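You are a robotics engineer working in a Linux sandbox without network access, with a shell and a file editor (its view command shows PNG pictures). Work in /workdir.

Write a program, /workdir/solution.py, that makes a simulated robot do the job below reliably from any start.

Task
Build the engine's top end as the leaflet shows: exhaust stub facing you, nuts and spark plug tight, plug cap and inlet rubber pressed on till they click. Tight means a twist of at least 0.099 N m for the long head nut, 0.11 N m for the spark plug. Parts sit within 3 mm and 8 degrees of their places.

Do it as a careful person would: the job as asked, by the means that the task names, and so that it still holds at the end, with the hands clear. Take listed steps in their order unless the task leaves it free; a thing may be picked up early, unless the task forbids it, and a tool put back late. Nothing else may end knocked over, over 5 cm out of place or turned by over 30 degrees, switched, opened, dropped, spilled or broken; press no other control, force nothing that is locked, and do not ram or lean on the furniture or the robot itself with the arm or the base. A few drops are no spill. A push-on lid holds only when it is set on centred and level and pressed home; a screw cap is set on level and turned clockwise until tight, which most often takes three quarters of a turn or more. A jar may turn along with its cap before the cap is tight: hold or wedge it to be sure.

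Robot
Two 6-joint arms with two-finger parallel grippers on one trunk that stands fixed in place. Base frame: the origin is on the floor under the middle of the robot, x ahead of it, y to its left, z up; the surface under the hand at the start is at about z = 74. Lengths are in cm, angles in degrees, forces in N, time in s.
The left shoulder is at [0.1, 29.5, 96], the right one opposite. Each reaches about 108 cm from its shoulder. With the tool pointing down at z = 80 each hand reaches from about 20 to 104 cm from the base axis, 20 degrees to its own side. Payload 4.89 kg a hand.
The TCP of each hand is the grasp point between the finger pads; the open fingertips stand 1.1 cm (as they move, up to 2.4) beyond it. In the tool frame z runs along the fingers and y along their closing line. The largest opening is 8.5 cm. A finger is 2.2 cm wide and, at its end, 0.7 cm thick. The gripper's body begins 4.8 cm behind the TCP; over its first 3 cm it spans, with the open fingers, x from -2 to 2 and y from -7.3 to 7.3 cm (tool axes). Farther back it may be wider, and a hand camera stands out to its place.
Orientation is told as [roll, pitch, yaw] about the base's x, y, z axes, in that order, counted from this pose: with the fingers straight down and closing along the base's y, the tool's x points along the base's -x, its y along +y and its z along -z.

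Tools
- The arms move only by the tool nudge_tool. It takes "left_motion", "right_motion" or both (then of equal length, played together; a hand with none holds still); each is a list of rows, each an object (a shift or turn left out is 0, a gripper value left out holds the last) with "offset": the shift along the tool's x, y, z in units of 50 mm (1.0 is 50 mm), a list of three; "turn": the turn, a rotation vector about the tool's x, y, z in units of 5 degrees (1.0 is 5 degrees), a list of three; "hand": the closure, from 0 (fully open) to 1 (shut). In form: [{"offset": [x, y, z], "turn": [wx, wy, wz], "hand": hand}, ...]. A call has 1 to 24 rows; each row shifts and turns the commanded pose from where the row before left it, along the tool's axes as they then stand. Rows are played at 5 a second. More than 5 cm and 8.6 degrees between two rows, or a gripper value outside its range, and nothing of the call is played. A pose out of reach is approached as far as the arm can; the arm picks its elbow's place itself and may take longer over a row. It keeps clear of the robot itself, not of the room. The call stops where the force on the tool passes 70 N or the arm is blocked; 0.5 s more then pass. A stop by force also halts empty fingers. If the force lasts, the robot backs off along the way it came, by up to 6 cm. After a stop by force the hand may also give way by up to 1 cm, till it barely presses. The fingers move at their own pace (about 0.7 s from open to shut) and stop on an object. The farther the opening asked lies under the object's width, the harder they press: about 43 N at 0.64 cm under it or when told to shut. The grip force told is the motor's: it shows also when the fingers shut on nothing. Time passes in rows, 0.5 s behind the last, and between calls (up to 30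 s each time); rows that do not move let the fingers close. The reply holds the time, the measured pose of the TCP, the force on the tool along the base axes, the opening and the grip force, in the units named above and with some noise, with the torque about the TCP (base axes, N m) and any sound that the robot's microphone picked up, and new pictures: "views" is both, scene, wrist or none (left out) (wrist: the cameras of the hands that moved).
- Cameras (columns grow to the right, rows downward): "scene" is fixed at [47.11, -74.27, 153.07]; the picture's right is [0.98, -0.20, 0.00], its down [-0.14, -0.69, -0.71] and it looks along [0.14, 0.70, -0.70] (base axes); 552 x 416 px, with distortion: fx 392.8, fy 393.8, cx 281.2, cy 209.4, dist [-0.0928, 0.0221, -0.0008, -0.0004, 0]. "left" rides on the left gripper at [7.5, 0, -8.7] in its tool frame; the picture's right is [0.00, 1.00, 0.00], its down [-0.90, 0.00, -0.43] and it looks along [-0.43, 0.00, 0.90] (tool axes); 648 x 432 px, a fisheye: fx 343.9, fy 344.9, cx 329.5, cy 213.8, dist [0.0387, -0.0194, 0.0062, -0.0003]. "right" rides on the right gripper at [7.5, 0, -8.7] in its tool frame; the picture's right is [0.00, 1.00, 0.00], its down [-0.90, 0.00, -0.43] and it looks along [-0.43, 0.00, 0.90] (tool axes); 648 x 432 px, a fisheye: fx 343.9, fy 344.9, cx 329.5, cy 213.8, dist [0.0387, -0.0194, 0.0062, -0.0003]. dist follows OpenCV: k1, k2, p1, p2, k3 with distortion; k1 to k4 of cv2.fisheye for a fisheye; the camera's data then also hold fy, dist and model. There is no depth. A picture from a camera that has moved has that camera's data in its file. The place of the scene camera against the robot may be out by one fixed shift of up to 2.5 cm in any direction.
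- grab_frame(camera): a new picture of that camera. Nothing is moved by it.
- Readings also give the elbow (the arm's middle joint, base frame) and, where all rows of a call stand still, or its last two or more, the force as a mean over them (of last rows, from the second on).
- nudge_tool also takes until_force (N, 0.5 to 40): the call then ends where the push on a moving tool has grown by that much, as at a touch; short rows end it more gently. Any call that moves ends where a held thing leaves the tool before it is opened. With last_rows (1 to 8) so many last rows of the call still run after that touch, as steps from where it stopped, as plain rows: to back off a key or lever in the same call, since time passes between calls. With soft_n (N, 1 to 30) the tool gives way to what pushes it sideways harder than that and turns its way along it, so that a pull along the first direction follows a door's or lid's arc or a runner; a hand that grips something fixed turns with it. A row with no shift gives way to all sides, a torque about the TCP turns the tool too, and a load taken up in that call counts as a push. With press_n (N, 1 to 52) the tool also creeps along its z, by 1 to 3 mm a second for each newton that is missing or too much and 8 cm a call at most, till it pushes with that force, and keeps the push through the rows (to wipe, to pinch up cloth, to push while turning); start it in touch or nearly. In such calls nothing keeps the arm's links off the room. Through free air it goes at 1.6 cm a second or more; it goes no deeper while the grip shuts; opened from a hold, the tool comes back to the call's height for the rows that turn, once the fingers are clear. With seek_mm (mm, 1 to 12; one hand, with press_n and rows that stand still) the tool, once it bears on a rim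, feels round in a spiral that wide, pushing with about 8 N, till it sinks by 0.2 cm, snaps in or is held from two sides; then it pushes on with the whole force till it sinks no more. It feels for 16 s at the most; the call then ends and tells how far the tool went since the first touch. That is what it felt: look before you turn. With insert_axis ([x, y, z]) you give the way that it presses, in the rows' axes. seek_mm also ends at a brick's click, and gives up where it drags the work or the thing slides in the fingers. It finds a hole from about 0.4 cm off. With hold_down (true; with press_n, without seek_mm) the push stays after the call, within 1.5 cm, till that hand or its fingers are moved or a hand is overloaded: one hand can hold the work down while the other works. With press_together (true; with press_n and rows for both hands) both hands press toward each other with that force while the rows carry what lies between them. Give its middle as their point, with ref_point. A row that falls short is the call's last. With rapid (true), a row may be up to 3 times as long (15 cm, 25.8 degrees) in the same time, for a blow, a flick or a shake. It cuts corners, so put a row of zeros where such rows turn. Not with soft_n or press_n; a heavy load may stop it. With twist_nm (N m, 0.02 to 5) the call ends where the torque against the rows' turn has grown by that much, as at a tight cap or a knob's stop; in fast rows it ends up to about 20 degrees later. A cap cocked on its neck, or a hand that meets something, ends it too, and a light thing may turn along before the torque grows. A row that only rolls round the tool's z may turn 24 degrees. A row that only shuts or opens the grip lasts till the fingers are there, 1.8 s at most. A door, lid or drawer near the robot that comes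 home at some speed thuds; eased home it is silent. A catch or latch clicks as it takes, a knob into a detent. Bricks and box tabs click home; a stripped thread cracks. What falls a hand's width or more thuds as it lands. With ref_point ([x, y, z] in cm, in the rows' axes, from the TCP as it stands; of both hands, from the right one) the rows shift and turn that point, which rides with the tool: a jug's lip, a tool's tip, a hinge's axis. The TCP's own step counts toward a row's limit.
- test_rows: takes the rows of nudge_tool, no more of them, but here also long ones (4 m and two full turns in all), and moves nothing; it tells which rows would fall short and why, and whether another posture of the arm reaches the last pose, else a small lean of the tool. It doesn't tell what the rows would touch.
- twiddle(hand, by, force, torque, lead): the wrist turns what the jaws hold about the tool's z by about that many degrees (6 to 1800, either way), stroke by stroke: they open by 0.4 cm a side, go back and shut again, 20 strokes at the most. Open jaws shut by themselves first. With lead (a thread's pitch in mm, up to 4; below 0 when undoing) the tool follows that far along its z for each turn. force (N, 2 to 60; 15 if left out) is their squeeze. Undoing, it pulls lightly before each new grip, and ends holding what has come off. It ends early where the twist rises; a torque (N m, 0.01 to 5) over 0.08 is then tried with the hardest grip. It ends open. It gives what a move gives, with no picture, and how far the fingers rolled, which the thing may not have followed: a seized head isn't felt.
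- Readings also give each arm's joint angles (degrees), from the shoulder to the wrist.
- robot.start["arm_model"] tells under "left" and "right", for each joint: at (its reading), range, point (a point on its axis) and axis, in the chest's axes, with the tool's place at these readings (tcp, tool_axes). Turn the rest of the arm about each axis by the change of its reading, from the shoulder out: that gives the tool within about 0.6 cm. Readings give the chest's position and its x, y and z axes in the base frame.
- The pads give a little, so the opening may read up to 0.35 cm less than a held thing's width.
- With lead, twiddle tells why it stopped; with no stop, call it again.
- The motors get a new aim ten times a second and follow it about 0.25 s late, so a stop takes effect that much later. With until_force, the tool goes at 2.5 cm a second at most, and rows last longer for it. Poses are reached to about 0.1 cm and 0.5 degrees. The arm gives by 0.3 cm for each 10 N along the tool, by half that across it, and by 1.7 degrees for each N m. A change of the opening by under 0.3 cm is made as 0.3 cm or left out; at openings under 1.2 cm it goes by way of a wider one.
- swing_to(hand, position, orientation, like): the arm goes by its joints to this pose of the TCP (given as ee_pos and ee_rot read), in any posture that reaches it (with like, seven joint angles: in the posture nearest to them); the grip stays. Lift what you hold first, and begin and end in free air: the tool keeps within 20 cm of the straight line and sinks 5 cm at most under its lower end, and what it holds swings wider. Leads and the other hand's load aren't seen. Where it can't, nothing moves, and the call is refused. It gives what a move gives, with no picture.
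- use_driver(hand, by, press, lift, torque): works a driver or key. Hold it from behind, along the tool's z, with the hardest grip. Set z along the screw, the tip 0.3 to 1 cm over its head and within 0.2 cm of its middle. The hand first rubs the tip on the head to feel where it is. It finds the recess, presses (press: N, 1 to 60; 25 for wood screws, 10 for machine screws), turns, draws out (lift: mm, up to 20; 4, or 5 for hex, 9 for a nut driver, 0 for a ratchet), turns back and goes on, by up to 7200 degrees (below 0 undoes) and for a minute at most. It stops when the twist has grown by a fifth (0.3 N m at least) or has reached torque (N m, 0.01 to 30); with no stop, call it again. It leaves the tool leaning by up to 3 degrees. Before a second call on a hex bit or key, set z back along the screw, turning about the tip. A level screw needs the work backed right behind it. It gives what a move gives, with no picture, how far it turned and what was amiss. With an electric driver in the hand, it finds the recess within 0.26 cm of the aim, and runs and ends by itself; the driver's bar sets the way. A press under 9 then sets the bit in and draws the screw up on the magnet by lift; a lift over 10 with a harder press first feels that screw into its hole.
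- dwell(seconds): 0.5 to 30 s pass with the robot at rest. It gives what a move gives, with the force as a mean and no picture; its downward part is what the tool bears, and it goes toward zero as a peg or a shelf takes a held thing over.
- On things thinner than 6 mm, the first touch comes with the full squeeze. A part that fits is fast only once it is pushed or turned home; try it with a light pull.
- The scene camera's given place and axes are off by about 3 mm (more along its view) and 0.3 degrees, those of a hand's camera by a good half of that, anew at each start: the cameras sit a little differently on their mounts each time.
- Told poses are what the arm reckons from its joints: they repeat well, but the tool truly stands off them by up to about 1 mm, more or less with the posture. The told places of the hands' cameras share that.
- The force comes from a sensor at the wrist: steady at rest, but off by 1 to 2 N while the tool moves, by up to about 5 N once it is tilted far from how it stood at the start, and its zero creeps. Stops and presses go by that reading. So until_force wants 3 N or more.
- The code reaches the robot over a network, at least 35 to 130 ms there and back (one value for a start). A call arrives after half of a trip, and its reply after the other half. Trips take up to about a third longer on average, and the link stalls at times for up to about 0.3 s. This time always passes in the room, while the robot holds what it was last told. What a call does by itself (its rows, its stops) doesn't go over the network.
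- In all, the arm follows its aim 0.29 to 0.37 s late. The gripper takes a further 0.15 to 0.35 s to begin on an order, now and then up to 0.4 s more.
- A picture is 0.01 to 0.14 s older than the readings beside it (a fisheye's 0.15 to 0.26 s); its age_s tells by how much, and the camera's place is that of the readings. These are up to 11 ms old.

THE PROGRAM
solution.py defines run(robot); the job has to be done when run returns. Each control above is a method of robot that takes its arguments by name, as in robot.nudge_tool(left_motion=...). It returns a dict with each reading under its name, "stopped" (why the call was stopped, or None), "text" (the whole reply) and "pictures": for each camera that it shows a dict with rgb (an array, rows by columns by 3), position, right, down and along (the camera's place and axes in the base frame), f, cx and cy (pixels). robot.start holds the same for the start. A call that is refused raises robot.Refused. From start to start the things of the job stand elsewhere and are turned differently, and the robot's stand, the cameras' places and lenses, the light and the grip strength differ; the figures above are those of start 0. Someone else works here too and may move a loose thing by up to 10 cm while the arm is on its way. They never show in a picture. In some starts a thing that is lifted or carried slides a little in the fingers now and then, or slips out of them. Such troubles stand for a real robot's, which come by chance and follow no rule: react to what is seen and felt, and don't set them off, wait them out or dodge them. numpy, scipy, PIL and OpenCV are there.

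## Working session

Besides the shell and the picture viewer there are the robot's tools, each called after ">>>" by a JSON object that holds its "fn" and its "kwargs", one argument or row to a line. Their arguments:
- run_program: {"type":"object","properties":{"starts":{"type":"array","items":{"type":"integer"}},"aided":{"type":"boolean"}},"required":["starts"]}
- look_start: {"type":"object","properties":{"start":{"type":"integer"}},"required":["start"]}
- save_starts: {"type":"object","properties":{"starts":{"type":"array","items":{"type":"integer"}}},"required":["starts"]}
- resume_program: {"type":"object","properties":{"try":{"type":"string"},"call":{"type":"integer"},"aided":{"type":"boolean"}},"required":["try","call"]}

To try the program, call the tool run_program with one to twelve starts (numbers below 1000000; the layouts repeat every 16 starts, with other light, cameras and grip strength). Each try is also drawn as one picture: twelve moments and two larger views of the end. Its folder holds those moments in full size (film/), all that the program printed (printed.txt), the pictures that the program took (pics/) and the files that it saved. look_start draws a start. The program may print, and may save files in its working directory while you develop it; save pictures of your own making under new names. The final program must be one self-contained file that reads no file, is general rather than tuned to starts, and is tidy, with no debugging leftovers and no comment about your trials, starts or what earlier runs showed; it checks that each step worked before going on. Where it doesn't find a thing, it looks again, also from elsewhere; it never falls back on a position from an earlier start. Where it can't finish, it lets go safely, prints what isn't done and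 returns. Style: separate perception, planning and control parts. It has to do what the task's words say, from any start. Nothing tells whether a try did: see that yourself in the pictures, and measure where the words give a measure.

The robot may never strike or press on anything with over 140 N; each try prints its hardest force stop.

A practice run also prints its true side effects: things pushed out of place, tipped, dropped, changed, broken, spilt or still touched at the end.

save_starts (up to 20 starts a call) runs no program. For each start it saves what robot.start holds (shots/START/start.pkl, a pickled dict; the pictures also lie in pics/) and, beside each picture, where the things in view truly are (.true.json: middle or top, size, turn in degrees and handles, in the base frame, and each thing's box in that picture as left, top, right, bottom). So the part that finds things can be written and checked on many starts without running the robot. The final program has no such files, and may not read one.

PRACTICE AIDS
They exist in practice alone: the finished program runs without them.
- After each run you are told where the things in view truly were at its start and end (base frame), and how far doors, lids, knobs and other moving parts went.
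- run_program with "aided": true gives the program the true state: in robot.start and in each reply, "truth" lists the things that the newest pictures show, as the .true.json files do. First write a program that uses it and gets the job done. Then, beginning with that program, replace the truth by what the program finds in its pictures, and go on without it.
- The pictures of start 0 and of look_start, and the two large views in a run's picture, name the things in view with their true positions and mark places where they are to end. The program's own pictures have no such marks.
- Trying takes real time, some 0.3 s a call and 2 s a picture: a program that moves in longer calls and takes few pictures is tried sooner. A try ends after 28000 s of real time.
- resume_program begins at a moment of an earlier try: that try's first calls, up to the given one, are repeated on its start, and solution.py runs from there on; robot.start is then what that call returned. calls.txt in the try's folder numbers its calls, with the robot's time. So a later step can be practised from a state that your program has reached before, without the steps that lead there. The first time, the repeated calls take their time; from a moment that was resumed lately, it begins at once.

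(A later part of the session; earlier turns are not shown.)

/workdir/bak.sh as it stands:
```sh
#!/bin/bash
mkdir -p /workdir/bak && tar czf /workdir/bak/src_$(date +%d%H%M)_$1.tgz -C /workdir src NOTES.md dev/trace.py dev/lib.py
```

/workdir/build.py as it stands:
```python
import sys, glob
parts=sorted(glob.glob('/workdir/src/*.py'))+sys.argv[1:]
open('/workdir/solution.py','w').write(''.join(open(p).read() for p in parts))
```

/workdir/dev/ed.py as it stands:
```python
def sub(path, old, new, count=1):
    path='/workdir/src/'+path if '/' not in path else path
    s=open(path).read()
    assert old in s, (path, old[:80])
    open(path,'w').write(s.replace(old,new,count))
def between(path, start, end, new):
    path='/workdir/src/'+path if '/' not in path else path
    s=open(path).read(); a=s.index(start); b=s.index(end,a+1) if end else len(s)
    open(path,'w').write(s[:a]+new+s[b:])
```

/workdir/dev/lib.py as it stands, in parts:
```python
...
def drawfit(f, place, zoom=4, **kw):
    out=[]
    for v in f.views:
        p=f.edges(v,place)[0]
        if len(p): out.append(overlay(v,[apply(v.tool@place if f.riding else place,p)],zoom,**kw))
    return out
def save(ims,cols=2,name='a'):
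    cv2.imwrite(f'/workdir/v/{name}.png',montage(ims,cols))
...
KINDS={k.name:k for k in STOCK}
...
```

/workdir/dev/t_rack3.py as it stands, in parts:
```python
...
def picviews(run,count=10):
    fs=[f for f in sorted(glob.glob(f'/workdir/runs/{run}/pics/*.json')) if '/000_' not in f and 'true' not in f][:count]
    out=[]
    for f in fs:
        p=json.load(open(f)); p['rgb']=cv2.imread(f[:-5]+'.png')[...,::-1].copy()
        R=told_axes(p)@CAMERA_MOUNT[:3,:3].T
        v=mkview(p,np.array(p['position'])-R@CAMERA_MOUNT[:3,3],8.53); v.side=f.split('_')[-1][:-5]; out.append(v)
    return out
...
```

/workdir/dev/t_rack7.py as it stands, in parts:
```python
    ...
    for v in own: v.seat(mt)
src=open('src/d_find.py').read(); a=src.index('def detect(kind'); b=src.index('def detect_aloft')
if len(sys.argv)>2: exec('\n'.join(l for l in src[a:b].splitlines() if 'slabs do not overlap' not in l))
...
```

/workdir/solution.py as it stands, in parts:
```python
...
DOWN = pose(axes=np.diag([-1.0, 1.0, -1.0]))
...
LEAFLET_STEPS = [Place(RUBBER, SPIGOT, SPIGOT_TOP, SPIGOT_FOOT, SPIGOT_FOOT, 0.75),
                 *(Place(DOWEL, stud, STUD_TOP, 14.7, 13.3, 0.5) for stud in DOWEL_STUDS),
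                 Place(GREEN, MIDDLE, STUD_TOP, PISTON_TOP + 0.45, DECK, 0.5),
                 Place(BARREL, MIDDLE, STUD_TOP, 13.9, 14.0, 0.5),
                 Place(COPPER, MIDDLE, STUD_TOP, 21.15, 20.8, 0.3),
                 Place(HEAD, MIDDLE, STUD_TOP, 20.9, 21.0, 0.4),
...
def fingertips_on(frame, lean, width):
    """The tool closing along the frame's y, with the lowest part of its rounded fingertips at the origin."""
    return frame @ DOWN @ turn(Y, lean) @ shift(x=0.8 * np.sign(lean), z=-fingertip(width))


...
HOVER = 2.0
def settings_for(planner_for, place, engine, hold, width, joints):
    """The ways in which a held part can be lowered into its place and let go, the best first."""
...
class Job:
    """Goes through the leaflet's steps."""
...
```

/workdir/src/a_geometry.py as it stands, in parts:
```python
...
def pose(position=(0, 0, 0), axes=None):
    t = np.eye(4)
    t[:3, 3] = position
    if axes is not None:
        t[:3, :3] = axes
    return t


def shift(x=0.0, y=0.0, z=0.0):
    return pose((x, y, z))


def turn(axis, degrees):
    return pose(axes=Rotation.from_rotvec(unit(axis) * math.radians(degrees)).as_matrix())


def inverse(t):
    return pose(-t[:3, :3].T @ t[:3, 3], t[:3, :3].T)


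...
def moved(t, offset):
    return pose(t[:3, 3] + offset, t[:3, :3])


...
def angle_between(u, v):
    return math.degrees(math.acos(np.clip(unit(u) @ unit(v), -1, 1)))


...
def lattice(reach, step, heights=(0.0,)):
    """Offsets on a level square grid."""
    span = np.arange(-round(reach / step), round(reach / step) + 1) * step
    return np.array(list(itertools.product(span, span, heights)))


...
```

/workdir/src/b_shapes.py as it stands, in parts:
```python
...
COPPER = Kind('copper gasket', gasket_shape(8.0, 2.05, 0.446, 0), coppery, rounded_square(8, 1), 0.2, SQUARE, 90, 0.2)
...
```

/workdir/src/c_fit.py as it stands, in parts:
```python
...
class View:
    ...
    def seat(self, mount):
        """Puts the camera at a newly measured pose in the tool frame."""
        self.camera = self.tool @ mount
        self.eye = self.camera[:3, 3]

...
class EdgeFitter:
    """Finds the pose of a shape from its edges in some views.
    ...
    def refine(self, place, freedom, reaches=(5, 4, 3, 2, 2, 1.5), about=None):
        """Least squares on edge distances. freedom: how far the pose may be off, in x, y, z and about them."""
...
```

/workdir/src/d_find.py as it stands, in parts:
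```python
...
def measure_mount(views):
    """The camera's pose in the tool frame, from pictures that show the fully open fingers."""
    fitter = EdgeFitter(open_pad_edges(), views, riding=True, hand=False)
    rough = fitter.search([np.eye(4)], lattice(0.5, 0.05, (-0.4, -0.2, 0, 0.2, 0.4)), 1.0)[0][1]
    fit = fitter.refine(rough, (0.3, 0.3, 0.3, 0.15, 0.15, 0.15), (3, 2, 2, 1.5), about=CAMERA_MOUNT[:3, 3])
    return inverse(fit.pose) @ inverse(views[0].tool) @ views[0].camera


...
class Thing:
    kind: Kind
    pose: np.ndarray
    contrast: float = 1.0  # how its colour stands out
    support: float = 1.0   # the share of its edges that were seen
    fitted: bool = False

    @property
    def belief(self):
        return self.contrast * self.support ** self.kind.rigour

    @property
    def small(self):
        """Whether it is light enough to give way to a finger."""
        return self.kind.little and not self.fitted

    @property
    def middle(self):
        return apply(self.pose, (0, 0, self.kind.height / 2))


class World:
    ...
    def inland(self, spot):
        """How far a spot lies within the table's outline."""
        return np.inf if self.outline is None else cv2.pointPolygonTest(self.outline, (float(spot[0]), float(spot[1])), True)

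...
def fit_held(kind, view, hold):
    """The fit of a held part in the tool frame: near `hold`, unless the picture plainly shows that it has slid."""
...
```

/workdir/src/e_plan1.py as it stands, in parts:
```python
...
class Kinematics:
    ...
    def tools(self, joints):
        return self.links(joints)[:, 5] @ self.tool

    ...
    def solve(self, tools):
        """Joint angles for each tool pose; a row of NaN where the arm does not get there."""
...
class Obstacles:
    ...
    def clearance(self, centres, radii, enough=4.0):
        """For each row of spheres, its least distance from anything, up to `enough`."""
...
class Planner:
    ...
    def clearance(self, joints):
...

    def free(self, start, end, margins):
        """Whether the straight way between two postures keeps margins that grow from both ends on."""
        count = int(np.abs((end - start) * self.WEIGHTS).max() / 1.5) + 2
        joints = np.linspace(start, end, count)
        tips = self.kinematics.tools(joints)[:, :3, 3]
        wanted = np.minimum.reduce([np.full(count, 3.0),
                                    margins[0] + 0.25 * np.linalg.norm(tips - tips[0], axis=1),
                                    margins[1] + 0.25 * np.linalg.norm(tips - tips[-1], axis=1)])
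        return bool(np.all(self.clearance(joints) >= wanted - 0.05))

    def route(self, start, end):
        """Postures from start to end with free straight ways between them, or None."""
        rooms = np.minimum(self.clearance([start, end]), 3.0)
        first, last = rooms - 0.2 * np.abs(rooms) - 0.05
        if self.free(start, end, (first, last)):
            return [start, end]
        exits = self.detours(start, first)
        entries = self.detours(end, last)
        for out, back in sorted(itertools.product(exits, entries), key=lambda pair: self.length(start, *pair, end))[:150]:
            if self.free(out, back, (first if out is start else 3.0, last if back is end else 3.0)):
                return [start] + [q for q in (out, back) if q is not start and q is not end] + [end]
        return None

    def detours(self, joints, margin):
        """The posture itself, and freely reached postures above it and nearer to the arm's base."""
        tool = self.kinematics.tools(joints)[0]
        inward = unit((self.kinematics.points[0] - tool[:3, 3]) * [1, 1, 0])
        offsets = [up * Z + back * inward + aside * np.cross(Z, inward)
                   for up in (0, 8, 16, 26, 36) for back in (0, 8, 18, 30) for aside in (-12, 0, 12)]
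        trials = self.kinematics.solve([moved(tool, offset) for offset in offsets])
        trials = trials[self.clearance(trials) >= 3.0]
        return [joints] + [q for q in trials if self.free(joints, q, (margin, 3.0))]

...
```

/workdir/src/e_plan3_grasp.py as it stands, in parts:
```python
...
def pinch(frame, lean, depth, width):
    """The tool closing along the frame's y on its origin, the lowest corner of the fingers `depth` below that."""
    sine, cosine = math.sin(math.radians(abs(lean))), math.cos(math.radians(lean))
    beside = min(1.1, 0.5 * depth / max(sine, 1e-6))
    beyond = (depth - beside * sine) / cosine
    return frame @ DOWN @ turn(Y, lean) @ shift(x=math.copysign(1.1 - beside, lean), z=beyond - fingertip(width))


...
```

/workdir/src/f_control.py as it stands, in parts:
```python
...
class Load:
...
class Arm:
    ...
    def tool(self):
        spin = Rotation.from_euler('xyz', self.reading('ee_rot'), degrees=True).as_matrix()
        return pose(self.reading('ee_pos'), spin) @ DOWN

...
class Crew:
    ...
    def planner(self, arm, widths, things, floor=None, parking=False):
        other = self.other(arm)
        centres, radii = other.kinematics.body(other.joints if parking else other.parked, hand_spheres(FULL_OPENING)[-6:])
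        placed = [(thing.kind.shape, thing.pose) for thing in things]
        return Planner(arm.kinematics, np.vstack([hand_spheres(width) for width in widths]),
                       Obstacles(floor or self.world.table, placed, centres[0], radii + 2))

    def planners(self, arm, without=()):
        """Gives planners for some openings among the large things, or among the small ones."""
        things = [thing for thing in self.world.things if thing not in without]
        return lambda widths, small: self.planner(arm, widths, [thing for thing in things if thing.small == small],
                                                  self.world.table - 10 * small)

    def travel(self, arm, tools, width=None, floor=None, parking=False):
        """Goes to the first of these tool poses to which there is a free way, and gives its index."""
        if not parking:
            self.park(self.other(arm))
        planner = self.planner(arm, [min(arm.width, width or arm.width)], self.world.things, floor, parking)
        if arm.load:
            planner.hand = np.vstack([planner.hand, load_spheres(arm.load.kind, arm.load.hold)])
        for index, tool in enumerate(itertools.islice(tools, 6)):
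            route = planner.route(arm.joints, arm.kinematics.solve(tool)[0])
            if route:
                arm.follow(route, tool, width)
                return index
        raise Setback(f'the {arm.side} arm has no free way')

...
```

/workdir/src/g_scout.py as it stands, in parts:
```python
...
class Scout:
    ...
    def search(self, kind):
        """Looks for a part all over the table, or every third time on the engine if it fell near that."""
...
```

```bash
cd /workdir; cat > dev/t_229b.py <<'E'
exec(open('dev/t_rack3.py').read().split("def one")[0])
run='056_start229'
V=picviews(run,48)
mt=measure_mount([v for v in V[:10] if v.side=='left'])
for v in V:
    if v.side=='left': v.seat(mt)
a,b=V[41],V[42]
a.width=b.width=1.85
f=EdgeFitter(COPPER.shape,[a],COPPER.tint,riding=True)
best=None
for side in (-1,1):
  for lean in (-45,-25,25,45):
    h=inverse(pinch(shift(0,side*3.03,0.1),lean,0.27,1.94))
    r=fit_held(COPPER,a,h); print(side,lean,'%.2f'%r.support,r.count)
    if best is None or r.support>best.support: best=r
print('hold',best.pose[:3,3],best.pose[:3,2])
r=fit_held(COPPER,b,best.pose); print('b',r.support,r.count,r.pose[:3,3]-best.pose[:3,3],angle_between(r.pose[:3,2],best.pose[:3,2]))
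fb=EdgeFitter(COPPER.shape,[b],COPPER.tint,riding=True)
st=[moved(best.pose,o)@turn(X,rx)@turn(Y,ry) for o in lattice(0.3,0.15,(-0.3,0,0.15,0.3,0.5)) for rx in (-4,0,4) for ry in (-4,0,4)]
rough=fb.search(st,np.zeros((1,3)),1.0,keep=10)
g=max((fb.refine(p,(0.3,0.3,0.3,4,4,4),(3,2,2,1.5)) for _,p in rough),key=lambda x:x.support)
print('free',g.support,g.count,g.pose[:3,3]-best.pose[:3,3],Rotation.from_matrix(g.pose[:3,:3]@best.pose[:3,:3].T).as_rotvec(degrees=True))
save(drawfit(f,best.pose,2)+drawfit(fb,r.pose,2)+drawfit(fb,g.pose,2),2)
E
python3 dev/t_229b.py
```

```text
-1 -45 0.09 264
-1 -25 0.75 208
-1 25 0.04 182
-1 45 0.03 179
1 -45 0.16 264
1 -25 0.19 211
1 25 0.05 180
1 45 0.04 177
hold [0.834 3.03  2.37 ] [-0.427 -0.003 -0.904]
b 0.19444444444444445 211 [0.065 0.    0.   ] 0.024474130900438037
free 0.6446280991735537 237 [ 0.202 -0.024  0.276] [ 2.707  2.821 -1.864]
```

View /workdir/v/a.png

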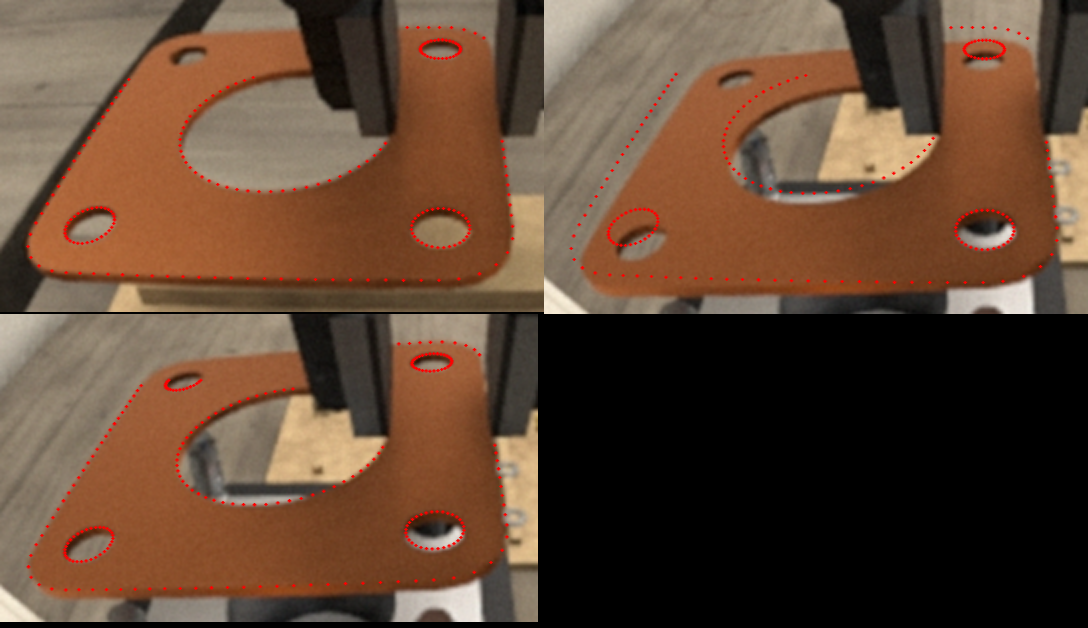

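```bash
cd /workdir; cp solution.py bak/solution_056.py; python3 - <<'E'
exec(open('dev/ed.py').read())
P='src/e_plan1.py'
sub(P,'''    def free(self, start, end, margins):
        """Whether the straight way between two postures keeps margins that grow from both ends on."""''',
'''    def free(self, start, end, margins, allowed):
        """Whether the straight way between two postures keeps margins that grow from both ends on, and the TCP to allowed spots."""''')
sub(P,'''        return bool(np.all(self.clearance(joints) >= wanted - 0.05))

    def route(self, start, end):''','''        return all(map(allowed, tips)) and bool(np.all(self.clearance(joints) >= wanted - 0.05))

    def route(self, start, end, allowed=lambda spot: True):''')
sub(P,'''        if self.free(start, end, (first, last)):''','''        if self.free(start, end, (first, last), allowed):''')
sub(P,'''        exits = self.detours(start, first)
        entries = self.detours(end, last)
''','''        exits = self.detours(start, first, allowed)
        entries = self.detours(end, last, allowed)
''')
sub(P,'''last if back is end else 3.0)):''','''last if back is end else 3.0), allowed):''')
sub(P,'''    def detours(self, joints, margin):''','''    def detours(self, joints, margin, allowed):''')
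sub(P,'''self.free(joints, q, (margin, 3.0))]''','''self.free(joints, q, (margin, 3.0), allowed)]''')
sub('src/d_find.py','''    @property
    def engine(self):
''','''    def over_table(self, *ends):
        """A test of whether a spot is well within the table's outline, or about as far within it as these spots are."""
        least = min(8, *map(self.inland, ends)) - 2
        return lambda spot: self.inland(spot) > least

    @property
    def engine(self):
''')
sub('src/f_control.py','''        """Goes to the first of these tool poses to which there is a free way, and gives its index."""''',
'''        """Goes to the first of these tool poses to which there is a free way, and gives its index.

        A held part is kept over the table where that can be done.
        """''')
sub('src/f_control.py','''            route = planner.route(arm.joints, arm.kinematics.solve(tool)[0])
''','''            ends, over_table = (arm.joints, arm.kinematics.solve(tool)[0]), self.world.over_table(arm.tool[:3, 3], tool[:3, 3])
            route = arm.load and planner.route(*ends, over_table) or planner.route(*ends)
''')
E
grep -n "\.free(\|\.route(\|\.detours(" src/*.py
timeout 300 python3 dev/t_over.py
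cat > dev/t_229c.py <<'E'
exec(open('dev/t_rack3.py').read().split("def one")[0])
outline,C=pickle.load(open('dev/carry_039_start101.pkl','rb'))
n,side,a,b,width,name,hold,things=[c for c in C if c[5]=='copper gasket'][0]
class R: start=pickle.load(open([p for p in glob.glob('/workdir/shots/*/start.pkl') if int(p.split('/')[-2])%16==5][0],'rb'))
a=picviews('056_start229',48)[46].tool
for constrained in (False,True):
    job=Job(R); w=job.world; w.outline=outline; w.things=[Thing(KINDS[k],p,fitted=f) for k,p,f in things]
    if not constrained: w.over_table=lambda *e: (lambda s: True)
    arm=job.crew.arms[0]; kin=arm.kinematics; qa=kin.solve(a)[0]
    full=np.array(R.start['left_joint angles'],float); full[kin.real]=qa
    job.crew.link.readings.update({'left_joint angles':full,'left_width':1.85,'left_ee_pos':a[:3,3],'left_ee_rot':Rotation.from_matrix((a@DOWN)[:3,:3]).as_euler('xyz',degrees=True)})
    for sd in (-1,1):
      for lean in (13,-13):
        hold=inverse(fingertips_on(shift(0,sd*3.03,0),lean,1.94))
        arm.load=Load(COPPER,None,hold,1.85); got=[]
        arm.follow=lambda route,tool,width=None: got.append(route); job.crew.park=lambda arm: None
        place=LEAFLET_STEPS[5]; S=settings_for(job.crew.planners(arm),place,w.engine,hold,1.85,arm.joints)
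        job.crew.travel(arm,(s.tool(w.engine,place.entry+HOVER,hold) for s in S))
        r=got[0]; Q=np.vstack([np.linspace(p,q,30) for p,q in zip(r,r[1:])]); T=kin.tools(Q)[:,:3,3]
        print(constrained,sd,lean,'min inland %.1f'%min(map(w.inland,T)),[kin.tools(q)[0,:3,3].round(0).tolist() for q in r])
E
python3 dev/t_229c.py
```

```text
src/e_plan1.py:136:        if self.free(start, end, (first, last), allowed):
src/e_plan1.py:138:        exits = self.detours(start, first, allowed)
src/e_plan1.py:139:        entries = self.detours(end, last, allowed)
src/e_plan1.py:141:            if self.free(out, back, (first if out is start else 3.0, last if back is end else 3.0), allowed):
src/e_plan1.py:153:        return [joints] + [q for q in trials if self.free(joints, q, (margin, 3.0), allowed)]
src/f_control.py:240:            route = arm.load and planner.route(*ends, over_table) or planner.route(*ends)
273 carries, no route 0 samples 8782 share inland <0,3,6,9: [0.0, 0.001, 0.009, 0.03] mean top 109.1 max time 2.1
105 55 head start 10 min 2 end 25 share<3 0.06 top 109 4
t96 100 spark plug start 10 min 4 end 25 share<3 0.00 top 118 4
t97 42 barrel start 11 min 4 end 25 share<3 0.00 top 111 4
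False -1 13 min inland 0.1 [[66.0, 4.0, 82.0], [60.0, -7.0, 90.0], [72.0, -2.0, 110.0], [85.0, 6.0, 102.0]]
False -1 -13 min inland 0.1 [[66.0, 4.0, 82.0], [60.0, -7.0, 90.0], [69.0, -4.0, 110.0], [81.0, 3.0, 102.0]]
False 1 13 min inland 6.6 [[66.0, 4.0, 82.0], [66.0, 4.0, 90.0], [74.0, 6.0, 110.0], [81.0, 3.0, 102.0]]
False 1 -13 min inland 6.6 [[66.0, 4.0, 82.0], [66.0, 4.0, 90.0], [72.0, -2.0, 110.0], [85.0, 6.0, 102.0]]
True -1 13 min inland 6.3 [[66.0, 4.0, 82.0], [66.0, 18.0, 98.0], [77.0, 9.0, 110.0], [85.0, 6.0, 102.0]]
True -1 -13 min inland 6.3 [[66.0, 4.0, 82.0], [66.0, 18.0, 90.0], [80.0, 17.0, 110.0], [81.0, 3.0, 102.0]]
True 1 13 min inland 6.6 [[66.0, 4.0, 82.0], [66.0, 4.0, 90.0], [74.0, 6.0, 110.0], [81.0, 3.0, 102.0]]
True 1 -13 min inland 6.6 [[66.0, 4.0, 82.0], [66.0, 4.0, 90.0], [72.0, -2.0, 110.0], [85.0, 6.0, 102.0]]
```

```bash
cd /workdir; ./bak.sh over_table; python3 build.py; python3 dev/lint.py | grep -v "unused local\|lone attr"; diff bak/solution_056.py solution.py | grep '^>'
```

```text
lines 2568 longest 139
>     def over_table(self, *ends):
>         """A test of whether a spot is well within the table's outline, or about as far within it as these spots are."""
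>         least = min(8, *map(self.inland, ends)) - 2
>         return lambda spot: self.inland(spot) > least
> 
>     def free(self, start, end, margins, allowed):
>         """Whether the straight way between two postures keeps margins that grow from both ends on, and the TCP to allowed spots."""
>         return all(map(allowed, tips)) and bool(np.all(self.clearance(joints) >= wanted - 0.05))
>     def route(self, start, end, allowed=lambda spot: True):
>         if self.free(start, end, (first, last), allowed):
>         exits = self.detours(start, first, allowed)
>         entries = self.detours(end, last, allowed)
>             if self.free(out, back, (first if out is start else 3.0, last if back is end else 3.0), allowed):
>     def detours(self, joints, margin, allowed):
>         return [joints] + [q for q in trials if self.free(joints, q, (margin, 3.0), allowed)]
>         """Goes to the first of these tool poses to which there is a free way, and gives its index.
> 
>         A held part is kept over the table where that can be done.
>         """
>             ends, over_table = (arm.joints, arm.kinematics.solve(tool)[0]), self.world.over_table(arm.tool[:3, 3], tool[:3, 3])
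>             route = arm.load and planner.route(*ends, over_table) or planner.route(*ends)
```

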